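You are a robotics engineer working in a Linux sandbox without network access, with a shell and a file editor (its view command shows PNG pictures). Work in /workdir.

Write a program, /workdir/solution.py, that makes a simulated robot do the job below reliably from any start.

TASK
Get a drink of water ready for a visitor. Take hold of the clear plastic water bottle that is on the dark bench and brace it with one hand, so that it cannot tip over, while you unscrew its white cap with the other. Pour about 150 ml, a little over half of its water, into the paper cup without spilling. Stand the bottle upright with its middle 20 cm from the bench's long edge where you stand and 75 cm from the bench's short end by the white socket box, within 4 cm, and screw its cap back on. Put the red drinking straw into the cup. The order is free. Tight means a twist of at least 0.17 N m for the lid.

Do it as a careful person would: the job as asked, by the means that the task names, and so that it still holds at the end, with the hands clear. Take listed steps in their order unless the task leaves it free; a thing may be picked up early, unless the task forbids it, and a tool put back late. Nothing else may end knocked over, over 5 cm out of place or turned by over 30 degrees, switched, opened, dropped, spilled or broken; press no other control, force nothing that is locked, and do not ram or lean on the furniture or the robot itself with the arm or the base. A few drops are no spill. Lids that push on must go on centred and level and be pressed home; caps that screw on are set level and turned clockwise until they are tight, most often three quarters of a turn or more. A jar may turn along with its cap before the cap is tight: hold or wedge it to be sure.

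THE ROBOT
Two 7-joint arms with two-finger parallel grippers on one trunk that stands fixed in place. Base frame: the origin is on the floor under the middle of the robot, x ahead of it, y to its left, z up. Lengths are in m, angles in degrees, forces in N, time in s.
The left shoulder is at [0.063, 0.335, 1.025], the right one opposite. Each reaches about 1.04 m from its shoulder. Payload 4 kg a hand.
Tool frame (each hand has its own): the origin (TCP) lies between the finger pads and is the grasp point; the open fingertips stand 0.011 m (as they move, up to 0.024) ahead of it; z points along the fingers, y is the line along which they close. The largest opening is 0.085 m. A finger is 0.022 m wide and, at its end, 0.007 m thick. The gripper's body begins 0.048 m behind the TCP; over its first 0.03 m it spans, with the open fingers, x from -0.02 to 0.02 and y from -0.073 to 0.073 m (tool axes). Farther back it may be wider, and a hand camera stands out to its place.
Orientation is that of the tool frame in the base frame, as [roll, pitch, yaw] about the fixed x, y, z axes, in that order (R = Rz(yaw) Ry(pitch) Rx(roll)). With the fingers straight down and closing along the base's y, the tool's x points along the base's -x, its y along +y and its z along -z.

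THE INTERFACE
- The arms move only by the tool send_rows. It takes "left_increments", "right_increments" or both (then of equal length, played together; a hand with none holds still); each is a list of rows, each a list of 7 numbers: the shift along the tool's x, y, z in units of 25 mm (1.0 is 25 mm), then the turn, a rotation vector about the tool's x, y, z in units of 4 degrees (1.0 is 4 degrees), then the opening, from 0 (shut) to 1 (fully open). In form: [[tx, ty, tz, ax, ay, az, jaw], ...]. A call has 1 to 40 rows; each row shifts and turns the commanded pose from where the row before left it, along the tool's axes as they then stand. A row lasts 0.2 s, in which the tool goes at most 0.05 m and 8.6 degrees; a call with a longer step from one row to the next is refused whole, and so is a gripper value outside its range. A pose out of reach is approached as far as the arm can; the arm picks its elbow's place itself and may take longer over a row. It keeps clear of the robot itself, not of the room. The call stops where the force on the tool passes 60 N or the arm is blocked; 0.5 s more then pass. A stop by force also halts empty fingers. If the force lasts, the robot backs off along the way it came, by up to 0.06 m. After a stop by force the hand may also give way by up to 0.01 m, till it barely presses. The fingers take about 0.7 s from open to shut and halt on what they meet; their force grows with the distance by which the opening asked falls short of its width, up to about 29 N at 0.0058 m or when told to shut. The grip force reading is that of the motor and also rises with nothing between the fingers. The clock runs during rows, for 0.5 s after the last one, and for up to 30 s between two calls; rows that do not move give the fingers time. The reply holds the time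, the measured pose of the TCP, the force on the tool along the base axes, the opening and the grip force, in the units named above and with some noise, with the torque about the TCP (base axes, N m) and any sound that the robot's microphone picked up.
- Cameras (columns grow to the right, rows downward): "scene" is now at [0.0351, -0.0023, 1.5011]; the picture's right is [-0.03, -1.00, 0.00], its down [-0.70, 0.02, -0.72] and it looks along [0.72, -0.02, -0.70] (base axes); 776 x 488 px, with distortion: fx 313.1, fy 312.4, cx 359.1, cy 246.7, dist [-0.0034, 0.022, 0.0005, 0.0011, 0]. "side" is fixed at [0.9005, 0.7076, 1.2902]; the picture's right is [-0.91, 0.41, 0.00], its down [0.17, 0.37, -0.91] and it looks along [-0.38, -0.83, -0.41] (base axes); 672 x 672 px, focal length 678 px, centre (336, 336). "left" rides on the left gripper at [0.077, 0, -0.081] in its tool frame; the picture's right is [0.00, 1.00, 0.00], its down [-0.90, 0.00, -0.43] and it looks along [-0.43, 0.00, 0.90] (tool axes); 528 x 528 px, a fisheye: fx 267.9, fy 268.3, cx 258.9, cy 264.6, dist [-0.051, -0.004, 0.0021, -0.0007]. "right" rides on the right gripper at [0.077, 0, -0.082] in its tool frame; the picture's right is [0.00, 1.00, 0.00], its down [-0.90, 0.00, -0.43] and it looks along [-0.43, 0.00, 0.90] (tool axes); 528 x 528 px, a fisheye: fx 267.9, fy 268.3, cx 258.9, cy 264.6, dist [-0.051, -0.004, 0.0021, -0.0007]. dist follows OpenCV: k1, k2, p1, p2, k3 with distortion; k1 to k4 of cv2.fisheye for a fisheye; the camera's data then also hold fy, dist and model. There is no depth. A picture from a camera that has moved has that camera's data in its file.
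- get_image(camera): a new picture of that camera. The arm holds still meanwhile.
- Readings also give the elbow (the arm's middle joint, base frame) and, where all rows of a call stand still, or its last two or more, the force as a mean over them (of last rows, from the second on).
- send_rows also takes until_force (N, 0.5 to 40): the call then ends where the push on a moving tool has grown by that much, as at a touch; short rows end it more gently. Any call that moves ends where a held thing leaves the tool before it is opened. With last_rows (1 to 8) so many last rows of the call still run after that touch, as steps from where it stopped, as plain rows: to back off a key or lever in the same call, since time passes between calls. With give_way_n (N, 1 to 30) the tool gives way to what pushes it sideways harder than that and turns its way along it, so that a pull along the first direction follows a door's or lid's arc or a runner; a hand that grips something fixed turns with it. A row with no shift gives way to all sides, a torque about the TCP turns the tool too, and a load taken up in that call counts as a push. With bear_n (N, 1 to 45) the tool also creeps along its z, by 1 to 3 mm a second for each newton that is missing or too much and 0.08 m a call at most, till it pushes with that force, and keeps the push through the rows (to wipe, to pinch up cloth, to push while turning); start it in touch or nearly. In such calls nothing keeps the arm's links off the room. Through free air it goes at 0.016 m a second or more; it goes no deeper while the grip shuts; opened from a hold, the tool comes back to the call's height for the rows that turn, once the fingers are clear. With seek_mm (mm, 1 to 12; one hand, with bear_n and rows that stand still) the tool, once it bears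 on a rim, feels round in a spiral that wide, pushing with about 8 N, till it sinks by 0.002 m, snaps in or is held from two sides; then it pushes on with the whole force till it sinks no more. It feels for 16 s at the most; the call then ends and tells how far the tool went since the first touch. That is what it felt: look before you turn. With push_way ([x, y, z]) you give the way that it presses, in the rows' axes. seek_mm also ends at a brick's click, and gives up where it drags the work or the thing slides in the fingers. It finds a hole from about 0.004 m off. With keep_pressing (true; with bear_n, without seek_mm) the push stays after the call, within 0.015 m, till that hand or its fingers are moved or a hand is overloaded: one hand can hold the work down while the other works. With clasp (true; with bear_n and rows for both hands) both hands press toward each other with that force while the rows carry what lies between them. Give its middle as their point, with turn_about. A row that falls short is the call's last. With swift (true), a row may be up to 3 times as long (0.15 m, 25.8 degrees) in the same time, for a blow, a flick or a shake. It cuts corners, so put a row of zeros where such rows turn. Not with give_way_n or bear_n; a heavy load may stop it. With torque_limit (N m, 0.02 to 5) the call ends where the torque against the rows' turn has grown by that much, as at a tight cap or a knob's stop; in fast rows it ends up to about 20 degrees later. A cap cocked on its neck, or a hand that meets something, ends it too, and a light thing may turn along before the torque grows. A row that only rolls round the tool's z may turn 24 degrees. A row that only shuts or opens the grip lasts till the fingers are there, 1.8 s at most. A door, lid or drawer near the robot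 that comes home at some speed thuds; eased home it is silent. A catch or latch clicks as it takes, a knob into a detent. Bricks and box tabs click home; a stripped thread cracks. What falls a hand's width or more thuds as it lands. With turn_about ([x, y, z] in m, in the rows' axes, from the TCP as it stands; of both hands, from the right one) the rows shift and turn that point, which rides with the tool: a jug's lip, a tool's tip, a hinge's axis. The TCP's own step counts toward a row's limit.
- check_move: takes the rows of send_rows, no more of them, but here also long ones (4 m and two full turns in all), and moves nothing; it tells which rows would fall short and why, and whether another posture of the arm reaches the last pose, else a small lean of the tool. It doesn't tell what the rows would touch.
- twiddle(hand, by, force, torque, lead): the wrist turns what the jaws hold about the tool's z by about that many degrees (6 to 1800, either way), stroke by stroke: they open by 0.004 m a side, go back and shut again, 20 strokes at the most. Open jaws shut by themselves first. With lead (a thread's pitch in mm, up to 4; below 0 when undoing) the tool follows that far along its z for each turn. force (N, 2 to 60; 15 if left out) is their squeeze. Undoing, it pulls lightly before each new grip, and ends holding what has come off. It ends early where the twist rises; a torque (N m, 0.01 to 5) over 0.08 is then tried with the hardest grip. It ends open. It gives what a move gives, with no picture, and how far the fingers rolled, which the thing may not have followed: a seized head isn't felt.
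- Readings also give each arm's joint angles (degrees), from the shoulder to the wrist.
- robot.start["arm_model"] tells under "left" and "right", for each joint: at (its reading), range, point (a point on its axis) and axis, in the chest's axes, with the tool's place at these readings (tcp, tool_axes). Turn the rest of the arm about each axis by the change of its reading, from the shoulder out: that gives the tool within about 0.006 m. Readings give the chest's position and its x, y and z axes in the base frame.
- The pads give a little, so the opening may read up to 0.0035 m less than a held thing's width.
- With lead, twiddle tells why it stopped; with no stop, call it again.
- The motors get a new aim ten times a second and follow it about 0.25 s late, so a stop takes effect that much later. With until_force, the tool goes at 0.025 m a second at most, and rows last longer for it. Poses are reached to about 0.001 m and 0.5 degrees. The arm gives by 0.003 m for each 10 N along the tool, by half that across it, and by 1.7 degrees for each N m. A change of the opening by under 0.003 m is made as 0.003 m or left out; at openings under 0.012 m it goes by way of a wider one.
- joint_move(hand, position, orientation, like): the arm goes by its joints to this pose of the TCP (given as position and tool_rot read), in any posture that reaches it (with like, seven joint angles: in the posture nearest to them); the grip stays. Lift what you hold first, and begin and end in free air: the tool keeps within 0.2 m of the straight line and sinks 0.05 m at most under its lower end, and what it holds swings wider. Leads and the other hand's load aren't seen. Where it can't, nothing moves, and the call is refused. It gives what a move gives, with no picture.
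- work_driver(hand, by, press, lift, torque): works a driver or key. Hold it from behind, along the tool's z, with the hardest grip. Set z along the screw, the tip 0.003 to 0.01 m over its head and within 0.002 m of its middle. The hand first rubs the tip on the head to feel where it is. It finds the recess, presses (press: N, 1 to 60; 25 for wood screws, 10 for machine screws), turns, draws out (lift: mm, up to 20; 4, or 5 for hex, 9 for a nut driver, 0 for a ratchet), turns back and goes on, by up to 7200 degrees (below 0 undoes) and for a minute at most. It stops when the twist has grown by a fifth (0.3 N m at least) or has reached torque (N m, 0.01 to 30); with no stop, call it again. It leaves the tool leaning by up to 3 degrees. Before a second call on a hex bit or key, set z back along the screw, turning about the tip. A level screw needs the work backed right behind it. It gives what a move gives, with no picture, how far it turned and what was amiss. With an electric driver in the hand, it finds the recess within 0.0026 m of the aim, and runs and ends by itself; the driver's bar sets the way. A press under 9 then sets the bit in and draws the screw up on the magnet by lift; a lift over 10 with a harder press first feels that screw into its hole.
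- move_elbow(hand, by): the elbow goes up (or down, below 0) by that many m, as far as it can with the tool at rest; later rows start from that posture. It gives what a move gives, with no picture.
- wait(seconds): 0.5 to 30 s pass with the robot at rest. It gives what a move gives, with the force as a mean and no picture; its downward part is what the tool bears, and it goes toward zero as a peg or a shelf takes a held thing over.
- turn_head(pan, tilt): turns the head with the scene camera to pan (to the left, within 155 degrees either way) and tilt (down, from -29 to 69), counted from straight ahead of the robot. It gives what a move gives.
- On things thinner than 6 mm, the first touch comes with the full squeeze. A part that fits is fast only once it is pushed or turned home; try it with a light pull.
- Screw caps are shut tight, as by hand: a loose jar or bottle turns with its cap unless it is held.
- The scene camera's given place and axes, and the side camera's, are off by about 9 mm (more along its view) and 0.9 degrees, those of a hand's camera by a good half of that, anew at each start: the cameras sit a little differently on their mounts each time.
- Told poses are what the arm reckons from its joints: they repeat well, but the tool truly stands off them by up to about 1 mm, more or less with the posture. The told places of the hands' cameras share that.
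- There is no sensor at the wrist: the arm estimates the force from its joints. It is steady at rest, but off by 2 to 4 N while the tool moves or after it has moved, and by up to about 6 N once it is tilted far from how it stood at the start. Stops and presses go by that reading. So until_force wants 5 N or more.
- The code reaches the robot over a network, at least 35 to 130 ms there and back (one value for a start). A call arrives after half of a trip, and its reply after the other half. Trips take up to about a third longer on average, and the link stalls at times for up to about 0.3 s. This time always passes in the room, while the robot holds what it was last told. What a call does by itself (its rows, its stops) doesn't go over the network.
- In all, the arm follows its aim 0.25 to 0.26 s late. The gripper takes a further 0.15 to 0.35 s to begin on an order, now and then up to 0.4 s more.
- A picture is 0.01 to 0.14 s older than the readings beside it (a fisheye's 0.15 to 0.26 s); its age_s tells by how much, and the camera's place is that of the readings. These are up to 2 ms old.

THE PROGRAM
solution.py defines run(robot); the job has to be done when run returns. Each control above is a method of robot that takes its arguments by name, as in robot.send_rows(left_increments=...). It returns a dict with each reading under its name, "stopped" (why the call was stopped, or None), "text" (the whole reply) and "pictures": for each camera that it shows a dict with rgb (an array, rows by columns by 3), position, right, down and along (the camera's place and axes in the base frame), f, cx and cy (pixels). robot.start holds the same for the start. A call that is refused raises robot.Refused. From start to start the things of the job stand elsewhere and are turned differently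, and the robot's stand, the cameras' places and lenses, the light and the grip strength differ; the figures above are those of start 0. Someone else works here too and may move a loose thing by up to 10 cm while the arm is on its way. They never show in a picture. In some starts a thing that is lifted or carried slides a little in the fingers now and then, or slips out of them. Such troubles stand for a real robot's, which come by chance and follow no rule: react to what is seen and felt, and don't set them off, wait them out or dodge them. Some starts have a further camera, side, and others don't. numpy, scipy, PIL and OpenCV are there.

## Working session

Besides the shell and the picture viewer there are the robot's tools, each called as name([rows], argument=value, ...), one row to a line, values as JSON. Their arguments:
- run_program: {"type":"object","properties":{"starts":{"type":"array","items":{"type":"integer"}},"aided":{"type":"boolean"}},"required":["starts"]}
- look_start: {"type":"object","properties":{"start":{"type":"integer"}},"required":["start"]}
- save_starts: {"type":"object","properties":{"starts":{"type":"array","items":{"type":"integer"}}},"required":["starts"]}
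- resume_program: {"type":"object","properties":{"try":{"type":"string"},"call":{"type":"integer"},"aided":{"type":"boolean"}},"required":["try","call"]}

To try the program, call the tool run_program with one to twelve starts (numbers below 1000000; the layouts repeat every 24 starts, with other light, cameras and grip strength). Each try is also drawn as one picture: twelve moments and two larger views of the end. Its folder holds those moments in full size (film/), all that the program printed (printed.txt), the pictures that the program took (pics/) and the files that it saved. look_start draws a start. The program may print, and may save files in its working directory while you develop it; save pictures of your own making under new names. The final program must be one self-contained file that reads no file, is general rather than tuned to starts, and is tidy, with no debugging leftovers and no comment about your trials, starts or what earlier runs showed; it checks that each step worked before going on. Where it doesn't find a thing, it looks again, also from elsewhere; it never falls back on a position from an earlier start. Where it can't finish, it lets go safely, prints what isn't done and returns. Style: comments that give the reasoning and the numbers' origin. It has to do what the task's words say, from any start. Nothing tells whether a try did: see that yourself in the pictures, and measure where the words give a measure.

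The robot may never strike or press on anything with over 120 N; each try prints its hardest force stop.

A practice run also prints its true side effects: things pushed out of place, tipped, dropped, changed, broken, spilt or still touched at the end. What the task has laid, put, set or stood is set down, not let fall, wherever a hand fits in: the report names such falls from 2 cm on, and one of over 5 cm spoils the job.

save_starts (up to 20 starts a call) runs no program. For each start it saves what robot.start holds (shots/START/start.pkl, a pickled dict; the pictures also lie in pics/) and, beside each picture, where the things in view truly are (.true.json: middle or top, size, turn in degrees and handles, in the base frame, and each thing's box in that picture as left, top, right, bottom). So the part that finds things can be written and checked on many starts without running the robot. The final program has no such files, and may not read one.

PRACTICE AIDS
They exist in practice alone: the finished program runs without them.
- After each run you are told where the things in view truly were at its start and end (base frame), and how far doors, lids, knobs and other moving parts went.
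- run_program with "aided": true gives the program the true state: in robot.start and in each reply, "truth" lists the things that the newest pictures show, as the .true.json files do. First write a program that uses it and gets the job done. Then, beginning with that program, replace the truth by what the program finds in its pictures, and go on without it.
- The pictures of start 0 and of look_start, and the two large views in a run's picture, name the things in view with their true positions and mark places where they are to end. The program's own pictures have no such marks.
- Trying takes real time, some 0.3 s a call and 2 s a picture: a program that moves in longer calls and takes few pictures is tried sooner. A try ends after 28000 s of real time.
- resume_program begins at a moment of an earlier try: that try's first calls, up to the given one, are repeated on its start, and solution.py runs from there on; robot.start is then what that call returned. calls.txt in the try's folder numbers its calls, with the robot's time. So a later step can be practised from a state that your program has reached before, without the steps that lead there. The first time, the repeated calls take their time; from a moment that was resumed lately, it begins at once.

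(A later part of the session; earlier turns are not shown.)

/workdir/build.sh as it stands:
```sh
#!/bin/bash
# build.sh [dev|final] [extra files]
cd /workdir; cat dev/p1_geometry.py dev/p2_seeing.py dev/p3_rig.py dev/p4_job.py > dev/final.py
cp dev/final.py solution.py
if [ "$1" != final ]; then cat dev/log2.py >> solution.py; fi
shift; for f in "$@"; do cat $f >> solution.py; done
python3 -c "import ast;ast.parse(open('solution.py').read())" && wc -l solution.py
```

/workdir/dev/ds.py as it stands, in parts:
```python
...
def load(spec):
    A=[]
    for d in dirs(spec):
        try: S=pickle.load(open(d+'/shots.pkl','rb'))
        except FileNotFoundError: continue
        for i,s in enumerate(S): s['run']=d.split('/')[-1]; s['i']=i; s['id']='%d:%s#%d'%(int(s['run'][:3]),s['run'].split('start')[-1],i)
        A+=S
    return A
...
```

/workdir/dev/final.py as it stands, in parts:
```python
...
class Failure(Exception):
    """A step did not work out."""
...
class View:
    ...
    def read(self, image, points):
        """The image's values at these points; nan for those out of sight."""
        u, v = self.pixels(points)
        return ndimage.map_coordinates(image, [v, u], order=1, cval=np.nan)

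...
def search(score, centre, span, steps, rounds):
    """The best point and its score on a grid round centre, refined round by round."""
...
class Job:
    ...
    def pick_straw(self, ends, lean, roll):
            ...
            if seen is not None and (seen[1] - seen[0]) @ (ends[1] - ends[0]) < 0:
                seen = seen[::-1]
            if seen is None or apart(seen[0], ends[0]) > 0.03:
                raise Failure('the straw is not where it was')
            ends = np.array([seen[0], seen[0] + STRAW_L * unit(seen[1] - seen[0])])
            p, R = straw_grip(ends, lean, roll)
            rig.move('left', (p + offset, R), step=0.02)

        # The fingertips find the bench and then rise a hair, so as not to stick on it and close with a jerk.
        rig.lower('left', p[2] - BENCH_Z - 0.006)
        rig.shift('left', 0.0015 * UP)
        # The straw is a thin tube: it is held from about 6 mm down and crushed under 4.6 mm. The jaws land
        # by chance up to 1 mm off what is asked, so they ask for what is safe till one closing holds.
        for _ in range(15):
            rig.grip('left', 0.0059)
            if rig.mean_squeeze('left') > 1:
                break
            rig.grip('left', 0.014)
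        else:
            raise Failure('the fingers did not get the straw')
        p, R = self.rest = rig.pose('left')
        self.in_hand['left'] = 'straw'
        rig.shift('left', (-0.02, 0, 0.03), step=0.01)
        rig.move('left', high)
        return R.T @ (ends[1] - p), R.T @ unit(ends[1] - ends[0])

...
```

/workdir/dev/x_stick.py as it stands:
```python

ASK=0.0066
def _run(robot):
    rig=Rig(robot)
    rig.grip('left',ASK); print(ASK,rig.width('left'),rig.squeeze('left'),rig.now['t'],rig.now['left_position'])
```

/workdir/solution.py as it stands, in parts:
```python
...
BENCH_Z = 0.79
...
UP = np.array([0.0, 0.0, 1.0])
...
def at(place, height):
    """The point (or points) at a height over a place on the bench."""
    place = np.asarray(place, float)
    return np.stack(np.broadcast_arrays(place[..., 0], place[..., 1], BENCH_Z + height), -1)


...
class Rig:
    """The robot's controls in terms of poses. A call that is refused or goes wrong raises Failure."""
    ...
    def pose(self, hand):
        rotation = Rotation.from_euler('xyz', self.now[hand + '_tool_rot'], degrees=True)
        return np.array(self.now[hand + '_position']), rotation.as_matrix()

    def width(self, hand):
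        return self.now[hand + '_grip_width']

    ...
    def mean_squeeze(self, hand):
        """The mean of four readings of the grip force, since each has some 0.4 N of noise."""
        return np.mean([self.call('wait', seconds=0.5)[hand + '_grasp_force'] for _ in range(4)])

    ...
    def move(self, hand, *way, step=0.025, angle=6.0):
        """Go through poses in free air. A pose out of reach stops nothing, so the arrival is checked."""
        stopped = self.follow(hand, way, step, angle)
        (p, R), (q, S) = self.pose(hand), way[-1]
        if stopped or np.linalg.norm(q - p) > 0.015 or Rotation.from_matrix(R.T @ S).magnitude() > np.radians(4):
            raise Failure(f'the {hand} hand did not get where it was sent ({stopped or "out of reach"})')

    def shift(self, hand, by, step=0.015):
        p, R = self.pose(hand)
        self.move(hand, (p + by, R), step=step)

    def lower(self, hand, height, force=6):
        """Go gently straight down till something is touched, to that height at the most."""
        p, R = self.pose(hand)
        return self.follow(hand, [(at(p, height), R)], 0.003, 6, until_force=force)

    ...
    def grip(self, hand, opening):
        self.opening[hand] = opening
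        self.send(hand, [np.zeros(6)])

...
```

resume_program(try="043_start200", call=231)

```text
start 200: the program ran to its end; ended at 394 s after 1 calls; force stops 0; side effects: none; picture: runs/048_start200/film.png
truly, at the start (base frame, m): water bottle middle [0.637, 0.039, 0.89], turned 71.0 degrees; paper cup middle [0.693, -0.074, 0.846], turned 175.0 degrees; demo bench top [0.99, 0.09, 0.79], turned -90.0 degrees; drinking straw middle [0.71, 0.137, 0.793], turned 0.0 degrees; lid middle [0.637, 0.039, 0.988], turned 71.0 degrees
truly, at the end (base frame, m): water bottle middle [0.82, 0.153, 0.89], turned 107.0 degrees; paper cup middle [0.693, -0.074, 0.846], turned 175.0 degrees; demo bench top [0.99, 0.09, 0.79], turned -90.0 degrees; drinking straw middle [0.71, 0.137, 0.793], turned 0.0 degrees; lid middle [0.82, 0.153, 0.989], turned 19.0 degrees; flag desk stand middle [0.925, 0.21, 0.806], turned -90.0 degrees; flag desk stand middle [0.93, 0.3, 0.806], turned -90.0 degrees; pin block middle [0.93, 0.08, 0.803], turned -90.0 degrees; locating pin middle [0.948, 0.107, 0.845], turned -90.0 degrees; locating pin middle [0.948, 0.089, 0.845], turned -90.0 degrees; locating pin middle [0.948, 0.071, 0.845], turned -90.0 degrees; locating pin middle [0.948, 0.053, 0.845], turned -90.0 degrees; hex key middle [0.92, -0.03, 0.792], turned -10.0 degrees; kitchen scale tare button middle [1.044, 0.045, 0.809], slid to -0.0 (shut 0.0, open 0.002); bolt middle [1.065, 0.315, 0.803], turned 0.0 degrees; parts bin middle [1.065, 0.3, 0.822], turned -90.0 degrees
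truly, parts that move: kitchen scale tare button slides from 0 (shut) to 2 (open) mm: -0 at the start, -0 to -0 on the way, -0 at the end
0.0125 0.012 0.2 393.6 [0.709, 0.1898, 0.8177]
```

```bash
cd /workdir && sed -i 's/^ASK=.*/ASK=0.0066/' dev/x_stick.py && ./build.sh dev dev/x_stick.py
```

```text
1381 solution.py
```

resume_program(try="043_start200", call=231)

```text
start 200: the program ran to its end; ended at 394 s after 1 calls; force stops 0; side effects: straw is still touched; picture: runs/049_start200/film.png
truly, at the start (base frame, m): water bottle middle [0.637, 0.039, 0.89], turned 71.0 degrees; paper cup middle [0.693, -0.074, 0.846], turned 175.0 degrees; demo bench top [0.99, 0.09, 0.79], turned -90.0 degrees; drinking straw middle [0.71, 0.137, 0.793], turned 0.0 degrees; lid middle [0.637, 0.039, 0.988], turned 71.0 degrees
truly, at the end (base frame, m): water bottle middle [0.82, 0.153, 0.89], turned 107.0 degrees; paper cup middle [0.693, -0.074, 0.846], turned 175.0 degrees; demo bench top [0.99, 0.09, 0.79], turned -90.0 degrees; drinking straw middle [0.709, 0.137, 0.793], turned 0.0 degrees; lid middle [0.82, 0.153, 0.989], turned 19.0 degrees; flag desk stand middle [0.925, 0.21, 0.806], turned -90.0 degrees; flag desk stand middle [0.93, 0.3, 0.806], turned -90.0 degrees; pin block middle [0.93, 0.08, 0.803], turned -90.0 degrees; locating pin middle [0.948, 0.107, 0.845], turned -90.0 degrees; locating pin middle [0.948, 0.089, 0.845], turned -90.0 degrees; locating pin middle [0.948, 0.071, 0.845], turned -90.0 degrees; locating pin middle [0.948, 0.053, 0.845], turned -90.0 degrees; hex key middle [0.92, -0.03, 0.792], turned -10.0 degrees; kitchen scale tare button middle [1.044, 0.045, 0.809], slid to -0.0 (shut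 0.0, open 0.002); bolt middle [1.065, 0.315, 0.803], turned 0.0 degrees; parts bin middle [1.065, 0.3, 0.822], turned -90.0 degrees
truly, parts that move: kitchen scale tare button slides from 0 (shut) to 2 (open) mm: -0 at the start, -0 to -0 on the way, -0 at the end
0.0066 0.0065 1.3 393.8 [0.709, 0.1898, 0.8177]
```

```bash
cd /workdir && sed -i 's/^ASK=.*/ASK=0.00605/' dev/x_stick.py && ./build.sh dev dev/x_stick.py
```

```text
1381 solution.py
```

resume_program(try="043_start200", call=231)

```text
start 200: the program ran to its end; ended at 394 s after 1 calls; force stops 0; side effects: straw is still touched; picture: runs/050_start200/film.png
truly, at the start (base frame, m): water bottle middle [0.637, 0.039, 0.89], turned 71.0 degrees; paper cup middle [0.693, -0.074, 0.846], turned 175.0 degrees; demo bench top [0.99, 0.09, 0.79], turned -90.0 degrees; drinking straw middle [0.71, 0.137, 0.793], turned 0.0 degrees; lid middle [0.637, 0.039, 0.988], turned 71.0 degrees
truly, at the end (base frame, m): water bottle middle [0.82, 0.153, 0.89], turned 107.0 degrees; paper cup middle [0.693, -0.074, 0.846], turned 175.0 degrees; demo bench top [0.99, 0.09, 0.79], turned -90.0 degrees; drinking straw middle [0.709, 0.137, 0.793], turned 0.0 degrees; lid middle [0.82, 0.153, 0.989], turned 19.0 degrees; flag desk stand middle [0.925, 0.21, 0.806], turned -90.0 degrees; flag desk stand middle [0.93, 0.3, 0.806], turned -90.0 degrees; pin block middle [0.93, 0.08, 0.803], turned -90.0 degrees; locating pin middle [0.948, 0.107, 0.845], turned -90.0 degrees; locating pin middle [0.948, 0.089, 0.845], turned -90.0 degrees; locating pin middle [0.948, 0.071, 0.845], turned -90.0 degrees; locating pin middle [0.948, 0.053, 0.845], turned -90.0 degrees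; hex key middle [0.92, -0.03, 0.792], turned -10.0 degrees; kitchen scale tare button middle [1.044, 0.045, 0.809], slid to -0.0 (shut 0.0, open 0.002); bolt middle [1.065, 0.315, 0.803], turned 0.0 degrees; parts bin middle [1.065, 0.3, 0.822], turned -90.0 degrees
truly, parts that move: kitchen scale tare button slides from 0 (shut) to 2 (open) mm: -0 at the start, -0 to -0 on the way, -0 at the end
0.00605 0.0065 1.3 393.8 [0.709, 0.1898, 0.8177]
```

```bash
cd /workdir && sed -i 's/^ASK=.*/ASK=0.0057/' dev/x_stick.py && ./build.sh dev dev/x_stick.py
```

```text
1381 solution.py
```

resume_program(try="043_start200", call=231)

```text
start 200: the program ran to its end; ended at 394 s after 1 calls; force stops 0; side effects: straw broken; straw is still touched; picture: runs/051_start200/film.png
truly, at the start (base frame, m): water bottle middle [0.637, 0.039, 0.89], turned 71.0 degrees; paper cup middle [0.693, -0.074, 0.846], turned 175.0 degrees; demo bench top [0.99, 0.09, 0.79], turned -90.0 degrees; drinking straw middle [0.71, 0.137, 0.793], turned 0.0 degrees; lid middle [0.637, 0.039, 0.988], turned 71.0 degrees
truly, at the end (base frame, m): water bottle middle [0.82, 0.153, 0.89], turned 107.0 degrees; paper cup middle [0.693, -0.074, 0.846], turned 175.0 degrees; demo bench top [0.99, 0.09, 0.79], turned -90.0 degrees; drinking straw middle [0.71, 0.137, 0.793], turned 1.0 degrees; lid middle [0.82, 0.153, 0.989], turned 19.0 degrees; flag desk stand middle [0.925, 0.21, 0.806], turned -90.0 degrees; flag desk stand middle [0.93, 0.3, 0.806], turned -90.0 degrees; pin block middle [0.93, 0.08, 0.803], turned -90.0 degrees; locating pin middle [0.948, 0.107, 0.845], turned -90.0 degrees; locating pin middle [0.948, 0.089, 0.845], turned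 -90.0 degrees; locating pin middle [0.948, 0.071, 0.845], turned -90.0 degrees; locating pin middle [0.948, 0.053, 0.845], turned -90.0 degrees; hex key middle [0.92, -0.03, 0.792], turned -10.0 degrees; kitchen scale tare button middle [1.044, 0.045, 0.809], slid to -0.0 (shut 0.0, open 0.002); bolt middle [1.065, 0.315, 0.803], turned 0.0 degrees; parts bin middle [1.065, 0.3, 0.822], turned -90.0 degrees
truly, parts that move: kitchen scale tare button slides from 0 (shut) to 2 (open) mm: -0 at the start, -0 to -0 on the way, -0 at the end
0.0057 0.0029 29.0 394.0 [0.709, 0.1898, 0.8178]
```

```bash
cd /workdir && python3 - <<'E'
import numpy as np
D=np.load('runs/047_start200/cycles.npy')
for w in np.unique(D[:,3].round(1)):
    m=np.isclose(D[:,3],w); print(w,m.sum(),D[m,4].mean().round(2),D[m,4].max())
print(np.sort(D[:,4])[-15:])
E
grep -n -B2 -A12 'def pick_straw' runs/017_start60/solution.py | head -5; grep -n "0\.005[0-9]\|0\.006[0-9]" runs/017_start60/solution.py | head
cat > dev/x_stick.py <<'E'

ASK,N=0.0063,120
def _run(robot):
    rig=Rig(robot); rig.opening['left']=0.025
    p0,R=rig.pose('left')
    def z(): return (rig.pose('left')[0][2]-BENCH_Z)*1000
    D=[];T=[]
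    for k in range(N):
        rig.move('left',(at(p0+np.random.uniform(-0.001,0.001,3),0.0375),R),step=0.01)
        rig.lower('left',0.02); z0=z(); rig.shift('left',0.0015*UP)
        if z0>27.6: continue
        for j in range(25):
            rig.grip('left',ASK); f=rig.mean_squeeze('left'); D.append((j,rig.width('left')*1000,f))
            if f>1: break
            rig.grip('left',0.014)
        T.append(j+1)
        rig.grip('left',0.025)
    D=np.array(D); np.save('cycles.npy',D)
    print('closings needed',np.bincount(T))
    for w in np.unique(D[:,1].round(1)):
        m=np.isclose(D[:,1],w); print(w,m.sum(),D[m,2].mean().round(2),D[m,2].max().round(2))
E
./build.sh dev dev/x_stick.py
```

```text
5.6 53 2.33 3.1
6.0 49 1.95 3.1
6.5 143 0.7 1.7
6.7 55 0.43 1.0
[2.7 2.7 2.7 2.7 2.8 2.8 2.9 2.9 2.9 2.9 3.  3.  3.  3.1 3.1]
1005-        return at(at(self.cup, 0) + 0.28 * heading(away), 0.34), aim(away + 180 + 25 * side, 20)
1006-
1007:    def pick_straw(self, hand, ends, lean, roll):
1008-        """Take the straw up off the bench; gives its tip and direction in the tool frame."""
1009-        rig = self.rig
1030:        for opening in (0.0058, 0.0055, 0.0052):
1397 solution.py
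```

resume_program(try="043_start200", call=229)

```text
start 200: the program ran to its end; ended at 10939 s after 9481 calls; force stops 0; side effects: none; picture: runs/052_start200/film.png
truly, at the start (base frame, m): water bottle middle [0.637, 0.039, 0.89], turned 71.0 degrees; paper cup middle [0.693, -0.074, 0.846], turned 175.0 degrees; demo bench top [0.99, 0.09, 0.79], turned -90.0 degrees; drinking straw middle [0.71, 0.137, 0.793], turned 0.0 degrees; lid middle [0.637, 0.039, 0.988], turned 71.0 degrees
truly, at the end (base frame, m): water bottle middle [0.82, 0.153, 0.89], turned 107.0 degrees; paper cup middle [0.693, -0.074, 0.846], turned 175.0 degrees; demo bench top [0.99, 0.09, 0.79], turned -90.0 degrees; drinking straw middle [0.707, 0.137, 0.793], turned -1.0 degrees; lid middle [0.82, 0.153, 0.989], turned 19.0 degrees; flag desk stand middle [0.925, 0.21, 0.806], turned -90.0 degrees; flag desk stand middle [0.93, 0.3, 0.806], turned -90.0 degrees; pin block middle [0.93, 0.08, 0.803], turned -90.0 degrees; locating pin middle [0.948, 0.107, 0.845], turned -90.0 degrees; locating pin middle [0.948, 0.089, 0.845], turned -90.0 degrees; locating pin middle [0.948, 0.071, 0.845], turned -90.0 degrees; locating pin middle [0.948, 0.053, 0.845], turned -90.0 degrees; hex key middle [0.92, -0.03, 0.792], turned -10.0 degrees; kitchen scale tare button middle [1.044, 0.045, 0.809], slid to -0.0 (shut 0.0, open 0.002); bolt middle [1.065, 0.315, 0.803], turned 0.0 degrees; parts bin middle [1.065, 0.3, 0.822], turned -90.0 degrees
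truly, parts that move: kitchen scale tare button slides from 0 (shut) to 2 (open) mm: -0 at the start, -0 to -0 on the way, -0 at the end
closings needed [ 0  3  2  7  0  3 10  2 20  3  8  6  2  6  3  4  2  1  2  3  1  2  4  2  0 21]
5.6 14 1.81 2.12
6.0 131 1.23 2.35
6.5 759 0.55 1.43
6.7 225 0.08 0.7
7.2 388 0.06 0.15
```

```bash
cd /workdir && sed -i 's/^ASK,N=.*/ASK,N=0.00605,80/; s/range(25)/range(15)/' dev/x_stick.py && ./build.sh dev dev/x_stick.py
```

```text
1397 solution.py
```

resume_program(try="043_start200", call=229)

```text
start 200: the program ran to its end; ended at 2222 s after 1626 calls; force stops 0; side effects: none; picture: runs/053_start200/film.png
truly, at the start (base frame, m): water bottle middle [0.637, 0.039, 0.89], turned 71.0 degrees; paper cup middle [0.693, -0.074, 0.846], turned 175.0 degrees; demo bench top [0.99, 0.09, 0.79], turned -90.0 degrees; drinking straw middle [0.71, 0.137, 0.793], turned 0.0 degrees; lid middle [0.637, 0.039, 0.988], turned 71.0 degrees
truly, at the end (base frame, m): water bottle middle [0.82, 0.153, 0.89], turned 107.0 degrees; paper cup middle [0.693, -0.074, 0.846], turned 175.0 degrees; demo bench top [0.99, 0.09, 0.79], turned -90.0 degrees; drinking straw middle [0.711, 0.141, 0.793], turned 4.0 degrees; lid middle [0.82, 0.153, 0.989], turned 19.0 degrees; flag desk stand middle [0.925, 0.21, 0.806], turned -90.0 degrees; flag desk stand middle [0.93, 0.3, 0.806], turned -90.0 degrees; pin block middle [0.93, 0.08, 0.803], turned -90.0 degrees; locating pin middle [0.948, 0.107, 0.845], turned -90.0 degrees; locating pin middle [0.948, 0.089, 0.845], turned -90.0 degrees; locating pin middle [0.948, 0.071, 0.845], turned -90.0 degrees; locating pin middle [0.948, 0.053, 0.845], turned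 -90.0 degrees; hex key middle [0.92, -0.03, 0.792], turned -10.0 degrees; kitchen scale tare button middle [1.044, 0.045, 0.809], slid to -0.0 (shut 0.0, open 0.002); bolt middle [1.065, 0.315, 0.803], turned 0.0 degrees; parts bin middle [1.065, 0.3, 0.822], turned -90.0 degrees
truly, parts that move: kitchen scale tare button slides from 0 (shut) to 2 (open) mm: -0 at the start, -0 to -0 on the way, -0 at the end
closings needed [ 0  2  2 75]
5.6 49 2.29 2.6
6.0 28 2.01 2.48
6.5 103 0.68 1.12
6.7 51 0.55 0.88
```

```bash
cd /workdir && python3 - <<'E'
import glob,re,numpy as np
D=np.load('runs/047_start200/cycles.npy'); print('early stops at',np.sort(D[D[:,0]>27.6,0]))
rows=[]
for f in sorted(glob.glob('runs/03[45]_*/log.txt')+glob.glob('runs/04[23]_*/log.txt')):
    L=open(f).read().split('\n'); bz=None
    for i,l in enumerate(L):
        m=re.search(r'tle\[[\d.-]+, [\d.-]+, ([\d.]+)\]',l)
        if m: bz=float(m[1])
        m=re.search(r'send_ r (\w+) \[[\d.-]+, [\d.-]+, ([\d.]+)\].* w ([\d.]+)',l)
        if m:
            z=float(m[2])
            if m[1]=='set_down' and float(m[3])<0.07: rows.append((round((bz-0.89-(pz-z))*1000,1),f[5:17],l[:4],round(z,4),'stopped' in l))
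            pz=z
rows.sort(); print(len(rows),'gap under the bottle at release, mm:',rows[:3],rows[-10:]); print(sum(r[4] for r in rows),'stopped')
E
```

```text
early stops at [29.4 29.7 29.7 29.8 30.  30.1 30.5 33.8]
132 gap under the bottle at release, mm: [(-34.1, '043_start205', ' 32 ', 0.9189, True), (-33.0, '035_start218', ' 63 ', 0.9072, True), (-32.6, '035_start216', ' 60 ', 0.9122, True)] [(2.8, '035_start216', '126 ', 0.8902, True), (3.1, '043_start219', '138 ', 0.8977, True), (3.2, '035_start214', '133 ', 0.8818, False), (3.4, '035_start214', ' 79 ', 0.8852, True), (4.1, '034_start209', '162 ', 0.8876, True), (4.9, '035_start214', '187 ', 0.8852, False), (5.2, '035_start214', '160 ', 0.8853, True), (5.6, '035_start220', '119 ', 0.8921, True), (6.1, '035_start214', '106 ', 0.8852, False), (6.8, '034_start201', ' 33 ', 0.8935, True)]
57 stopped
```

```bash
cd /workdir && python3 - <<'E'
import glob,re,numpy as np
for f in sorted(glob.glob('runs/0[1-4]*/log.txt')):
    out=[]
    for l in open(f):
        m=re.search(r'send_ l seat_cap \[[\d.-]+, [\d.-]+, ([\d.]+)\]',l)
        if m:
            z=(float(m[1])-0.79)*1000
            if 'stopped' in l or z<227: out.append('%.1f%s'%(z,'' if 'force on the tool changed' in l else '*'))
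        m=re.search(r'twidd l close_bottle .*rolled: ([\d.]+)',l)
        if m: out.append('T%d'%float(m[1]))
    if out: print(f[5:17].replace('_start','/').replace('/l','').rstrip('/'),' '.join(out),end=' | ')
E
```

```text
015/11 T251 | 015/17 T430 | 015/8 T260 | 016/18 T251 | 016/19 T440 | 016/20 T430 | 016/21 T250 | 016/22 T250 | 016/23 T250 | 016/8 T415 | 017/48 T250 | 017/49 T405 | 017/50 T405 | 017/51 T251 | 017/52 T251 | 017/53 T260 | 017/54 T251 | 017/55 T250 | 017/57 T405 | 017/58 T430 | 017/59 T430 | 017/60 T250 | 020/61 T250 | 020/62 T405 | 020/63 T260 | 020/64 T250 | 020/65 T405 | 020/80 T260 | 020/84 T250 | 020/87 T250 | 025/48 T161 | 027/48 223.2 217.4 T251 222.4 222.0 217.0* T251 220.0 219.7 214.3* T251 223.2 223.3 218.0* T251 221.9 222.2 215.9* T250 222.6 222.7 217.0* T250 224.3 224.5 216.2* T251 221.1 221.2 221.0* 222.2* 222.0 221.4* 222.2* 221.3 221.3* 222.7* 221.4 221.5* 223.0* 223.5 221.1* 220.7 215.4 T250 | 028/48 223.1 217.6 223.3 222.9 218.1* T251 222.1 222.0 216.9* 222.0 216.5 T251 222.4 216.6 213.6 208.6 T251 222.9 223.1 217.2* 205.2 205.4 199.6* T250 221.2 221.0 215.7* 224.1 224.1 218.5* T250 220.5 214.7 203.0 203.2 203.4* 221.9* 203.8* 203.1* 222.8* 203.9* 197.7* T28 203.4 203.2 197.7* T22 | 029/24 222.8 223.0 217.4* T250 | 029/25 219.4 219.6 214.3* 213.9* T250 | 029/26 223.1 223.3 218.1* T260 | 029/27 221.7 216.3 T276 | 029/32 223.1 223.1 218.4* 218.0* T260 | 029/39 222.8 217.6 T250 | 034/200 223.3 223.2 223.3* 223.1* 222.9* 223.0 218.2* 218.1* T260 | 034/201 222.9 222.8 217.3* T250 | 034/202 222.2 216.9 T251 | 034/203 222.7 222.7 217.5* T260 | 034/204 222.5 217.3 T251 | 034/205 220.1 214.6 T250 | 034/206 222.5 217.2 T250 | 034/207 222.8 217.5 T250 | 034/208 219.1 213.7 T250 | 034/209 218.5 213.2 T251 | 034/210 218.4 218.3 212.7* T260 | 034/211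 218.6 218.7 213.4* 213.4* T260 | 035/212 223.8 218.2 T250 | 035/213 223.5 218.2 T250 | 035/214 223.6 218.1 T276 | 035/215 222.7 217.4 T251 | 035/216 217.0 211.7 T250 | 035/217 211.2 205.8 T251 | 035/218 220.2 220.4 215.0* T260 | 035/219 223.3 218.1 T251 | 035/221 222.0 216.5 T260 | 035/222 217.6 212.4 T250 | 035/223 221.9 221.6 216.5* T251 | 037/220 223.0 223.1 217.4* T250 | 040/220 220.2 214.9 T250 | 041/220 220.1 214.6 T251 | 042/201 222.3 222.4 216.9* T250 | 042/203 221.8 216.6 T260 | 042/206 222.3 216.8 T250 | 042/209 223.7 218.4 T250 | 042/212 222.1 222.1 216.5* T266 | 042/214 223.1 222.9 217.8* 217.5* T251 | 042/217 220.7 215.2 T251 | 042/220 222.1 216.7 T276 | 043/200 215.9 215.8 210.4* T250 | 043/205 220.8 220.5 215.4* T250 | 043/208 222.2 216.5 T250 | 043/211 209.8 209.7 204.2* T260 | 043/215 223.3 217.7 T251 | 043/219 217.4 212.1 T250 | 
```

```bash
cd /workdir && python3 - <<'E'
s=open('dev/p4_job.py').read()
a=s.index("        # The fingertips find the bench and then rise a hair"); b=s.index("        p, R = self.rest = rig.pose('left')")
s=s[:a]+'''        # The fingertips find the bench and then rise a hair, so as not to stick on it and close with a jerk.
        for _ in range(3):      # the force reading wanders, so a stop well short of the bench doesn't count
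            rig.lower('left', p[2] - BENCH_Z - 0.006)
            if rig.pose('left')[0][2] < p[2] + 0.0025:
                break
        rig.shift('left', 0.0015 * UP)
        # The straw is a thin tube: it is held from about 6 mm down and crushed under 4.6 mm. The jaws land up
        # to 1 mm off what is asked, so they ask for what is safe till one closing holds. Under 6 mm they may
        # go to the full squeeze, so that is the last resort.
        for opening in 9 * [0.00605] + 9 * [0.0059]:
            rig.grip('left', opening)
            if rig.mean_squeeze('left') > 1:
                break
            rig.grip('left', 0.014)
        else:
            raise Failure('the fingers did not get the straw')
'''+s[b:]
open('dev/p4_job.py','w').write(s)
E
./build.sh dev; awk 'length>120' dev/final.py | wc -l; awk '{ if (length>m) m=length } END {print m}' dev/final.py; python3 -m pyflakes dev/final.py 2>&1 | head; grep -n -i 'trial\|start [0-9]\|earlier run\|debug\|truth' dev/final.py
```

```text
1380 solution.py
5
125
python3.13: No module named pyflakes
```

run_program(starts=[200,202,204,207,210,213,216,218,221,222,223,220], aided=true)

```text
start 200: the program ran to its end; ended at 376 s after 203 calls; force stops 0; side effects: none; picture: runs/054_start200/film.png
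truly, at the start (base frame, m): water bottle middle [0.637, 0.039, 0.89], turned 71.0 degrees; paper cup middle [0.693, -0.074, 0.846], turned 175.0 degrees; demo bench top [0.99, 0.09, 0.79], turned -90.0 degrees; drinking straw middle [0.71, 0.137, 0.793], turned 0.0 degrees; lid middle [0.637, 0.039, 0.988], turned 71.0 degrees
truly, at the end (base frame, m): water bottle middle [0.811, 0.149, 0.89], turned 118.0 degrees; paper cup middle [0.693, -0.074, 0.846], turned 175.0 degrees; demo bench top [0.99, 0.09, 0.79], turned -90.0 degrees; drinking straw middle [0.723, -0.063, 0.892], turned -109.0 degrees; lid middle [0.811, 0.149, 0.989], turned 24.0 degrees
truly, parts that move: kitchen scale tare button slides from 0 (shut) to 2 (open) mm: -0 at the start, -0 to -0 on the way, -0 at the end; button slides from 0 (shut) to 2 (open) mm: -0 at the start, -0 to -0 on the way, -0 at the end
The drink is ready.

start 202: the program ran to its end; ended at 402 s after 232 calls; force stops 0; side effects: none; picture: runs/054_start202/film.png
truly, at the start (base frame, m): water bottle middle [0.724, -0.061, 0.89], turned 72.0 degrees; paper cup middle [0.793, -0.354, 0.846], turned -104.0 degrees; demo bench top [1.04, 0.09, 0.79], turned -90.0 degrees; drinking straw middle [0.76, 0.137, 0.793], turned 0.0 degrees
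truly, at the end (base frame, m): water bottle middle [0.86, 0.149, 0.89], turned 94.0 degrees; paper cup middle [0.793, -0.354, 0.846], turned -104.0 degrees; demo bench top [1.04, 0.09, 0.79], turned -90.0 degrees; drinking straw middle [0.773, -0.329, 0.893], turned -132.0 degrees; small checkered flag middle [0.984, -0.527, 0.937], turned 90.0 degrees; lid middle [0.86, 0.149, 0.988], turned 2.0 degrees
truly, parts that move: kitchen scale tare button slides from 0 (shut) to 2 (open) mm: -0 at the start, -0 to -0 on the way, -0 at the end; button slides from 0 (shut) to 2 (open) mm: -0 at the start, -0 to -0 on the way, -0 at the end; turntable plate turns from 0 (shut) to 360 (open) degrees: 0 at the start, 0 to 0 on the way, 0 at the end
The drink is ready.

start 204: the program ran to its end; ended at 352 s after 202 calls; force stops 0; side effects: none; picture: runs/054_start204/film.png
truly, at the start (base frame, m): water bottle middle [0.874, 0.003, 0.89], turned -79.0 degrees; paper cup middle [0.733, -0.294, 0.846], turned -97.0 degrees; demo bench top [1.04, 0.09, 0.79], turned -90.0 degrees; drinking straw middle [0.76, 0.137, 0.793], turned 0.0 degrees
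truly, at the end (base frame, m): water bottle middle [0.857, 0.151, 0.89], turned -76.0 degrees; paper cup middle [0.733, -0.294, 0.846], turned -97.0 degrees; demo bench top [1.04, 0.09, 0.79], turned -90.0 degrees; drinking straw middle [0.71, -0.272, 0.892], turned -138.0 degrees; lid middle [0.857, 0.151, 0.988], turned -165.0 degrees
truly, parts that move: button slides from 0 (shut) to 2 (open) mm: -0 at the start, -0 to -0 on the way, -0 at the end; turntable plate turns from 0 (shut) to 360 (open) degrees: 0 at the start, 0 to 0 on the way, 0 at the end; kitchen scale tare button slides from 0 (shut) to 2 (open) mm: -0 at the start, -0 to -0 on the way, -0 at the end
The drink is ready.

start 207: the program ran to its end; ended at 369 s after 212 calls; force stops 0; side effects: none; picture: runs/054_start207/film.png
truly, at the start (base frame, m): water bottle middle [0.898, -0.117, 0.89], turned 153.0 degrees; paper cup middle [0.663, -0.096, 0.846], turned 3.0 degrees; demo bench top [0.99, 0.09, 0.79], turned -90.0 degrees; drinking straw middle [0.71, 0.137, 0.793], turned 0.0 degrees
truly, at the end (base frame, m): water bottle middle [0.812, 0.146, 0.89], turned 139.0 degrees; paper cup middle [0.663, -0.096, 0.846], turned 3.0 degrees; demo bench top [0.99, 0.09, 0.79], turned -90.0 degrees; drinking straw middle [0.694, -0.092, 0.892], turned -118.0 degrees; lid middle [0.812, 0.146, 0.989], turned 50.0 degrees
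truly, parts that move: turntable plate turns from 0 (shut) to 360 (open) degrees: 0 at the start, 0 to 0 on the way, 0 at the end; button slides from 0 (shut) to 2 (open) mm: -0 at the start, -0 to -0 on the way, -0 at the end; kitchen scale tare button slides from 0 (shut) to 2 (open) mm: -0 at the start, -0 to -0 on the way, -0 at the end
The drink is ready.

start 210: the program ran to its end; ended at 390 s after 223 calls; force stops 0; side effects: none; picture: runs/054_start210/film.png
truly, at the start (base frame, m): water bottle middle [0.836, -0.102, 0.89], turned 141.0 degrees; paper cup middle [0.652, -0.322, 0.846], turned -152.0 degrees; demo bench top [0.99, 0.14, 0.79], turned -90.0 degrees; drinking straw middle [0.71, 0.187, 0.793], turned 0.0 degrees
truly, at the end (base frame, m): water bottle middle [0.807, 0.199, 0.89], turned 168.0 degrees; paper cup middle [0.652, -0.322, 0.846], turned -152.0 degrees; demo bench top [0.99, 0.14, 0.79], turned -90.0 degrees; drinking straw middle [0.682, -0.333, 0.892], turned -135.0 degrees; lid middle [0.807, 0.199, 0.988], turned 70.0 degrees
truly, parts that move: button slides from 0 (shut) to 2 (open) mm: -0 at the start, -0 to -0 on the way, -0 at the end; turntable plate turns from 0 (shut) to 360 (open) degrees: 0 at the start, 0 to 0 on the way, 0 at the end; kitchen scale tare button slides from 0 (shut) to 2 (open) mm: -0 at the start, -0 to -0 on the way, -0 at the end
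The drink is ready.

start 213: the program ran to its end; ended at 395 s after 230 calls; force stops 0; side effects: none; picture: runs/054_start213/film.png
truly, at the start (base frame, m): water bottle middle [0.839, -0.158, 0.89], turned -88.0 degrees; paper cup middle [0.895, -0.306, 0.846], turned -103.0 degrees; demo bench top [1.04, 0.04, 0.79], turned -90.0 degrees; drinking straw middle [0.76, 0.087, 0.793], turned 0.0 degrees
truly, at the end (base frame, m): water bottle middle [0.865, 0.098, 0.89], turned -79.0 degrees; paper cup middle [0.895, -0.306, 0.846], turned -103.0 degrees; demo bench top [1.04, 0.04, 0.79], turned -90.0 degrees; drinking straw middle [0.874, -0.282, 0.892], turned -128.0 degrees; small checkered flag middle [0.984, -0.577, 0.937], turned 90.0 degrees; flag cloth middle [1.026, -0.559, 0.968], its own corners [[0.985, -0.573, 0.949], [1.059, -0.535, 0.889], [1.066, -0.623, 0.94], [0.988, -0.57, 1.05]], 37% lying open; sponge middle [0.96, -0.42, 0.806]; flag desk stand middle [0.98, -0.58, 0.806], turned -90.0 degrees
truly, parts that move: button slides from 0 (shut) to 2 (open) mm: -0 at the start, -0 to -0 on the way, -0 at the end; kitchen scale tare button slides from 0 (shut) to 2 (open) mm: -0 at the start, -0 to -0 on the way, -0 at the end; turntable plate turns from 0 (shut) to 360 (open) degrees: 0 at the start, 0 to 0 on the way, 0 at the end
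The drink is ready.

start 216: the program ran to its end; ended at 357 s after 205 calls; force stops 0; side effects: none; picture: runs/054_start216/film.png
truly, at the start (base frame, m): water bottle middle [0.845, -0.024, 0.89], turned -137.0 degrees; paper cup middle [0.771, -0.191, 0.846], turned -167.0 degrees; demo bench top [1.04, 0.09, 0.79], turned -90.0 degrees; drinking straw middle [0.76, 0.137, 0.793], turned 0.0 degrees
truly, at the end (base frame, m): water bottle middle [0.862, 0.149, 0.89], turned -104.0 degrees; paper cup middle [0.771, -0.191, 0.846], turned -167.0 degrees; demo bench top [1.04, 0.09, 0.79], turned -90.0 degrees; drinking straw middle [0.76, -0.221, 0.892], turned -118.0 degrees; small checkered flag middle [0.984, -0.527, 0.937], turned 90.0 degrees; lid middle [0.862, 0.149, 0.989], turned 156.0 degrees
truly, parts that move: button slides from 0 (shut) to 2 (open) mm: -0 at the start, -0 to -0 on the way, -0 at the end; kitchen scale tare button slides from 0 (shut) to 2 (open) mm: -0 at the start, -0 to -0 on the way, -0 at the end; turntable plate turns from 0 (shut) to 360 (open) degrees: 0 at the start, 0 to 0 on the way, 0 at the end
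The drink is ready.

start 218: the program ran to its end; ended at 373 s after 206 calls; force stops 0; side effects: none; picture: runs/054_start218/film.png
truly, at the start (base frame, m): water bottle middle [0.816, -0.132, 0.89], turned 70.0 degrees; paper cup middle [0.798, -0.246, 0.846], turned 114.0 degrees; demo bench top [0.99, 0.09, 0.79], turned -90.0 degrees; drinking straw middle [0.71, 0.137, 0.793], turned 0.0 degrees
truly, at the end (base frame, m): water bottle middle [0.806, 0.16, 0.89], turned 136.0 degrees; paper cup middle [0.798, -0.246, 0.846], turned 114.0 degrees; demo bench top [0.99, 0.09, 0.79], turned -90.0 degrees; drinking straw middle [0.774, -0.225, 0.893], turned -122.0 degrees; small checkered flag middle [0.934, -0.527, 0.937], turned 90.0 degrees; flag cloth middle [0.976, -0.508, 0.968], its own corners [[0.935, -0.523, 0.949], [1.009, -0.485, 0.889], [1.016, -0.573, 0.94], [0.938, -0.52, 1.05]], 37% lying open; lid middle [0.806, 0.16, 0.989], turned 46.0 degrees; sponge middle [0.91, -0.37, 0.806]
truly, parts that move: button slides from 0 (shut) to 2 (open) mm: -0 at the start, -0 to -0 on the way, -0 at the end; kitchen scale tare button slides from 0 (shut) to 2 (open) mm: -0 at the start, -0 to -0 on the way, -0 at the end; turntable plate turns from 0 (shut) to 360 (open) degrees: 0 at the start, 0 to 0 on the way, 0 at the end
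The drink is ready.

start 221: the program ran to its end; ended at 393 s after 204 calls; force stops 0; side effects: none; picture: runs/054_start221/film.png
truly, at the start (base frame, m): water bottle middle [0.745, -0.005, 0.89], turned 124.0 degrees; paper cup middle [0.661, -0.302, 0.846], turned 152.0 degrees; demo bench top [0.99, 0.14, 0.79], turned -90.0 degrees; drinking straw middle [0.71, 0.187, 0.793], turned 0.0 degrees; lid middle [0.745, -0.005, 0.988], turned 124.0 degrees
truly, at the end (base frame, m): water bottle middle [0.807, 0.206, 0.89], turned 139.0 degrees; paper cup middle [0.661, -0.302, 0.846], turned 152.0 degrees; demo bench top [0.99, 0.14, 0.79], turned -90.0 degrees; drinking straw middle [0.635, -0.284, 0.892], turned -137.0 degrees; lid middle [0.807, 0.206, 0.989], turned 41.0 degrees
truly, parts that move: button slides from 0 (shut) to 2 (open) mm: -0 at the start, -0 to -0 on the way, -0 at the end; kitchen scale tare button slides from 0 (shut) to 2 (open) mm: -0 at the start, -0 to -0 on the way, -0 at the end; turntable plate turns from 0 (shut) to 360 (open) degrees: 0 at the start, 0 to 0 on the way, 0 at the end
The drink is ready.

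start 222: the program ran to its end; ended at 362 s after 205 calls; force stops 0; side effects: none; picture: runs/054_start222/film.png
truly, at the start (base frame, m): water bottle middle [0.835, -0.051, 0.89], turned 26.0 degrees; paper cup middle [0.886, -0.216, 0.846], turned -136.0 degrees; demo bench top [1.04, 0.09, 0.79], turned -90.0 degrees; drinking straw middle [0.76, 0.137, 0.793], turned 0.0 degrees
truly, at the end (base frame, m): water bottle middle [0.856, 0.144, 0.89], turned 44.0 degrees; paper cup middle [0.886, -0.216, 0.846], turned -136.0 degrees; demo bench top [1.04, 0.09, 0.79], turned -90.0 degrees; drinking straw middle [0.86, -0.198, 0.892], turned -130.0 degrees; small checkered flag middle [0.984, -0.527, 0.937], turned 90.0 degrees; flag cloth middle [1.026, -0.509, 0.968], its own corners [[0.985, -0.523, 0.949], [1.059, -0.485, 0.889], [1.066, -0.573, 0.94], [0.988, -0.52, 1.05]], 37% lying open; sponge middle [0.96, -0.37, 0.806]; flag desk stand middle [0.98, -0.53, 0.806], turned -90.0 degrees; lid middle [0.856, 0.144, 0.988], turned -56.0 degrees
truly, parts that move: button slides from 0 (shut) to 2 (open) mm: -0 at the start, -0 to -0 on the way, -0 at the end; kitchen scale tare button slides from 0 (shut) to 2 (open) mm: -0 at the start, -0 to -0 on the way, -0 at the end; turntable plate turns from 0 (shut) to 360 (open) degrees: 0 at the start, 0 to 0 on the way, 0 at the end
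The drink is ready.

start 223: the program ran to its end; ended at 423 s after 233 calls; force stops 0; side effects: none; picture: runs/054_start223/film.png
truly, at the start (base frame, m): water bottle middle [0.928, -0.161, 0.89], turned -47.0 degrees; paper cup middle [0.891, -0.303, 0.846], turned 3.0 degrees; demo bench top [1.04, 0.04, 0.79], turned -90.0 degrees; drinking straw middle [0.76, 0.087, 0.793], turned 0.0 degrees
truly, at the end (base frame, m): water bottle middle [0.86, 0.101, 0.89], turned -19.0 degrees; paper cup middle [0.891, -0.303, 0.846], turned 3.0 degrees; demo bench top [1.04, 0.04, 0.79], turned -90.0 degrees; drinking straw middle [0.869, -0.281, 0.892], turned -126.0 degrees; small checkered flag middle [0.984, -0.577, 0.937], turned 90.0 degrees; flag cloth middle [1.026, -0.559, 0.968], its own corners [[0.985, -0.573, 0.949], [1.059, -0.535, 0.889], [1.066, -0.623, 0.94], [0.988, -0.57, 1.05]], 37% lying open; sponge middle [0.96, -0.42, 0.806]; flag desk stand middle [0.98, -0.58, 0.806], turned -90.0 degrees
truly, parts that move: kitchen scale tare button slides from 0 (shut) to 2 (open) mm: -0 at the start, -0 to -0 on the way, -0 at the end; button slides from 0 (shut) to 2 (open) mm: -0 at the start, -0 to -0 on the way, -0 at the end; turntable plate turns from 0 (shut) to 360 (open) degrees: 0 at the start, 0 to 0 on the way, 0 at the end
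While opening the bottle: the bottle has slid in the fingers.
The drink is ready.

start 220: the program ran to its end; ended at 512 s after 311 calls; force stops 0; side effects: none; picture: runs/054_start220/film.png
truly, at the start (base frame, m): water bottle middle [0.816, 0.084, 0.89], turned 113.0 degrees; paper cup middle [0.765, -0.273, 0.846], turned -148.0 degrees; demo bench top [0.99, 0.14, 0.79], turned -90.0 degrees; drinking straw middle [0.71, 0.187, 0.793], turned 0.0 degrees
truly, at the end (base frame, m): water bottle middle [0.81, 0.2, 0.89], turned 108.0 degrees; paper cup middle [0.765, -0.273, 0.846], turned -148.0 degrees; demo bench top [0.99, 0.14, 0.79], turned -90.0 degrees; drinking straw middle [0.745, -0.249, 0.892], turned -150.0 degrees; lid middle [0.81, 0.2, 0.989], turned 174.0 degrees; small checkered flag middle [0.934, -0.477, 0.937], turned 90.0 degrees; flag cloth middle [0.976, -0.458, 0.968], its own corners [[0.935, -0.473, 0.949], [1.009, -0.435, 0.889], [1.016, -0.523, 0.94], [0.938, -0.47, 1.05]], 37% lying open
truly, parts that move: kitchen scale tare button slides from 0 (shut) to 2 (open) mm: -0 at the start, -0 to -0 on the way, -0 at the end; button slides from 0 (shut) to 2 (open) mm: -0 at the start, -0 to -0 on the way, -0 at the end; turntable plate turns from 0 (shut) to 360 (open) degrees: 0 at the start, 0 to 0 on the way, 0 at the end
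While screwing the cap back on: the left hand did not get where it was sent (stopped in row 7 (left hand): the held thing left the tool; the commanded pose is now the measured one).
The drink is ready.
```

```bash
cd /workdir; for d in runs/054_*; do echo $d "$(grep water_in_cup $d/log.txt | tail -1 | awk '{printf "%.0f ml", $3}') | $(grep pick_straw $d/log.txt | grep send_ | sed 's/.* w //' | awk '$1<0.008{printf "%.1f/%.1f ", $1*1000,$2}')"; done; grep -v '^      >' runs/054_start220/log.txt | grep -E 'left the tool|turn_cap|lay_down|twidd|fetch_cap<close_bottle .*lid' | cut -c1-230; awk 'length>120{print FILENAME": "FNR": "$0}' dev/p[1-4]_*.py
```

```text
runs/054_start200 152 ml | 6.7/0.1 5.6/1.6 5.6/1.4 5.6/1.8 
runs/054_start202 146 ml | 6.4/1.0 6.8/0.0 6.0/1.0 6.4/0.9 6.4/0.4 5.6/2.4 5.6/1.9 5.6/1.8 
runs/054_start204 150 ml | 5.6/1.6 5.6/1.8 5.6/1.9 
runs/054_start207 154 ml | 6.4/0.2 5.6/1.7 5.6/2.1 5.6/2.5 
runs/054_start210 152 ml | 6.8/0.0 6.4/0.5 6.4/0.5 5.6/2.0 5.6/1.5 5.6/1.9 
runs/054_start213 154 ml | 6.8/0.0 6.5/0.7 6.5/0.8 5.6/2.6 5.6/2.6 5.6/2.6 
runs/054_start216 160 ml | 6.3/0.2 5.6/2.0 5.6/2.1 5.6/1.9 
runs/054_start218 156 ml | 5.7/2.0 5.7/1.9 5.7/2.3 
runs/054_start220 158 ml | 6.7/0.0 6.5/0.4 6.7/0.1 6.0/0.8 6.0/1.1 6.0/1.4 
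runs/054_start221 152 ml | 5.5/2.7 5.5/2.9 5.5/2.5 
runs/054_start222 146 ml | 6.4/0.1 6.0/1.7 6.0/2.2 6.0/1.6 
runs/054_start223 146 ml | 6.4/0.1 5.6/2.2 5.6/2.3 5.6/1.9 
 50 105.2 twidd l twist_off [0.6842, 0.3617, 1.0117] q [7, 48, 31, 41, -23, 94, -157] F [-0.5, -0.6, -1.1] w 0.0312 24.8 fingers rolled: -350.0 | strokes: 3 | stopped: it has come off its thread and is still held
128 213.8 send_ l park_left [0.6716, 0.4858, 0.9514] q [-14, 49, 0, 48, 0, 82, 14] F [-0.5, -1.1, 0.1] w 0.0 20.3 heard: thud | stopped in row 7 (left hand): the held thing left the tool; the commanded pose is now the measured one
140 pic 38 right check_hold<carry<stand_bottle<fetch_cap<close_bottle tle[0.749, 0.283, 0.925]/0 cup[0.765, -0.273, 0.846]/0 raw[0.71, 0.187, 0.793]/90 lid[0.656, 0.473, 0.796]/180
143 pic 39 right check_hold<carry<stand_bottle<fetch_cap<close_bottle tle[0.813, 0.201, 0.926]/0 cup[0.765, -0.273, 0.846]/0 raw[0.71, 0.187, 0.793]/90 lid[0.656, 0.473, 0.796]/180
149 pic 40 right stand_bottle<fetch_cap<close_bottle tle[0.814, 0.202, 0.89]/0 cup[0.765, -0.273, 0.846]/0 raw[0.71, 0.187, 0.793]/90 lid[0.656, 0.473, 0.796]/180
160 pic 43 left fetch_cap<close_bottle tle[0.814, 0.202, 0.89]/0 cup[0.765, -0.273, 0.846]/0 raw[0.71, 0.187, 0.793]/90 lid[0.656, 0.473, 0.796]/180
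166 271.1 send_ l turn_cap_over [0.6669, 0.5848, 0.9494] q [-59, 52, -18, 98, 86, -54, 24] F [-0.6, -2.4, -6.4] w 0.0316 24.8 
167 276.0 send_ l turn_cap_over [0.6667, 0.5848, 0.9501] q [-56, 51, -14, 99, 84, -57, 149] F [-0.1, -2.4, -5.2] w 0.0316 25.2 
168 277.7 send_ l lay_down [0.6671, 0.5852, 0.8248] q [-56, 66, -12, 96, 79, -59, 164] F [-0.2, -3.5, -5.5] w 0.0316 25.0 
169 280.1 send_ l lay_down [0.667, 0.5854, 0.8076] q [-56, 69, -12, 94, 79, -60, 165] F [-1.0, -3.5, -3.0] w 0.0316 24.4 stopped in row 9 (left hand): the force on the tool changed by as much as was asked; the commanded pose now l
170 281.2 send_ l lay_down [0.667, 0.5853, 0.8075] q [-56, 69, -12, 94, 79, -60, 165] F [-0.9, -3.6, -3.8] w 0.0496 0.0 
181 pic 46 left fetch_cap<close_bottle tle[0.814, 0.202, 0.89]/0 cup[0.765, -0.273, 0.846]/0 raw[0.71, 0.187, 0.793]/90 lid[0.675, 0.583, 0.796]/0
231 399.6 twidd l close_bottle [0.6857, 0.3601, 1.0063] q [-4, 49, -3, 38, 2, 94, 43] F [0.5, -0.4, 1.8] w 0.0475 0.0 fingers rolled: 275.0 | strokes: 4 | stopped: the twist at the wrist rose to the torque asked for
dev/p2_seeing.py: 84:         return view.step(view.light, view.from_tool(points - offsets[:, None]), 0.0008 * inward @ tool[1].T).mean(axis=1)
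dev/p2_seeing.py: 124:             sides.append(np.tanh(view.step(view.light, points, inward) / 0.6 + view.step(view.blue, points, inward) / 0.4))
dev/p2_seeing.py: 227:     in_sight = np.isfinite(view.read(view.light, view.arc(foot[None], UP, CUP_H, CUP_R + 0.002, np.arange(0, 360, 10))[0]))
dev/p2_seeing.py: 284:         on, *beside = (view.read(view.red, pose[0] + (points + d * across[:, None]) @ pose[1].T) for d in (0, 0.009, -0.009))
dev/p4_job.py: 350:             rig.move('left', (at(cap, CAP_TOP + 0.03), aim(0, 90)), (at(cap, CAP_TOP + CAP_DEPTH), aim(0, 90)), step=0.008)
```

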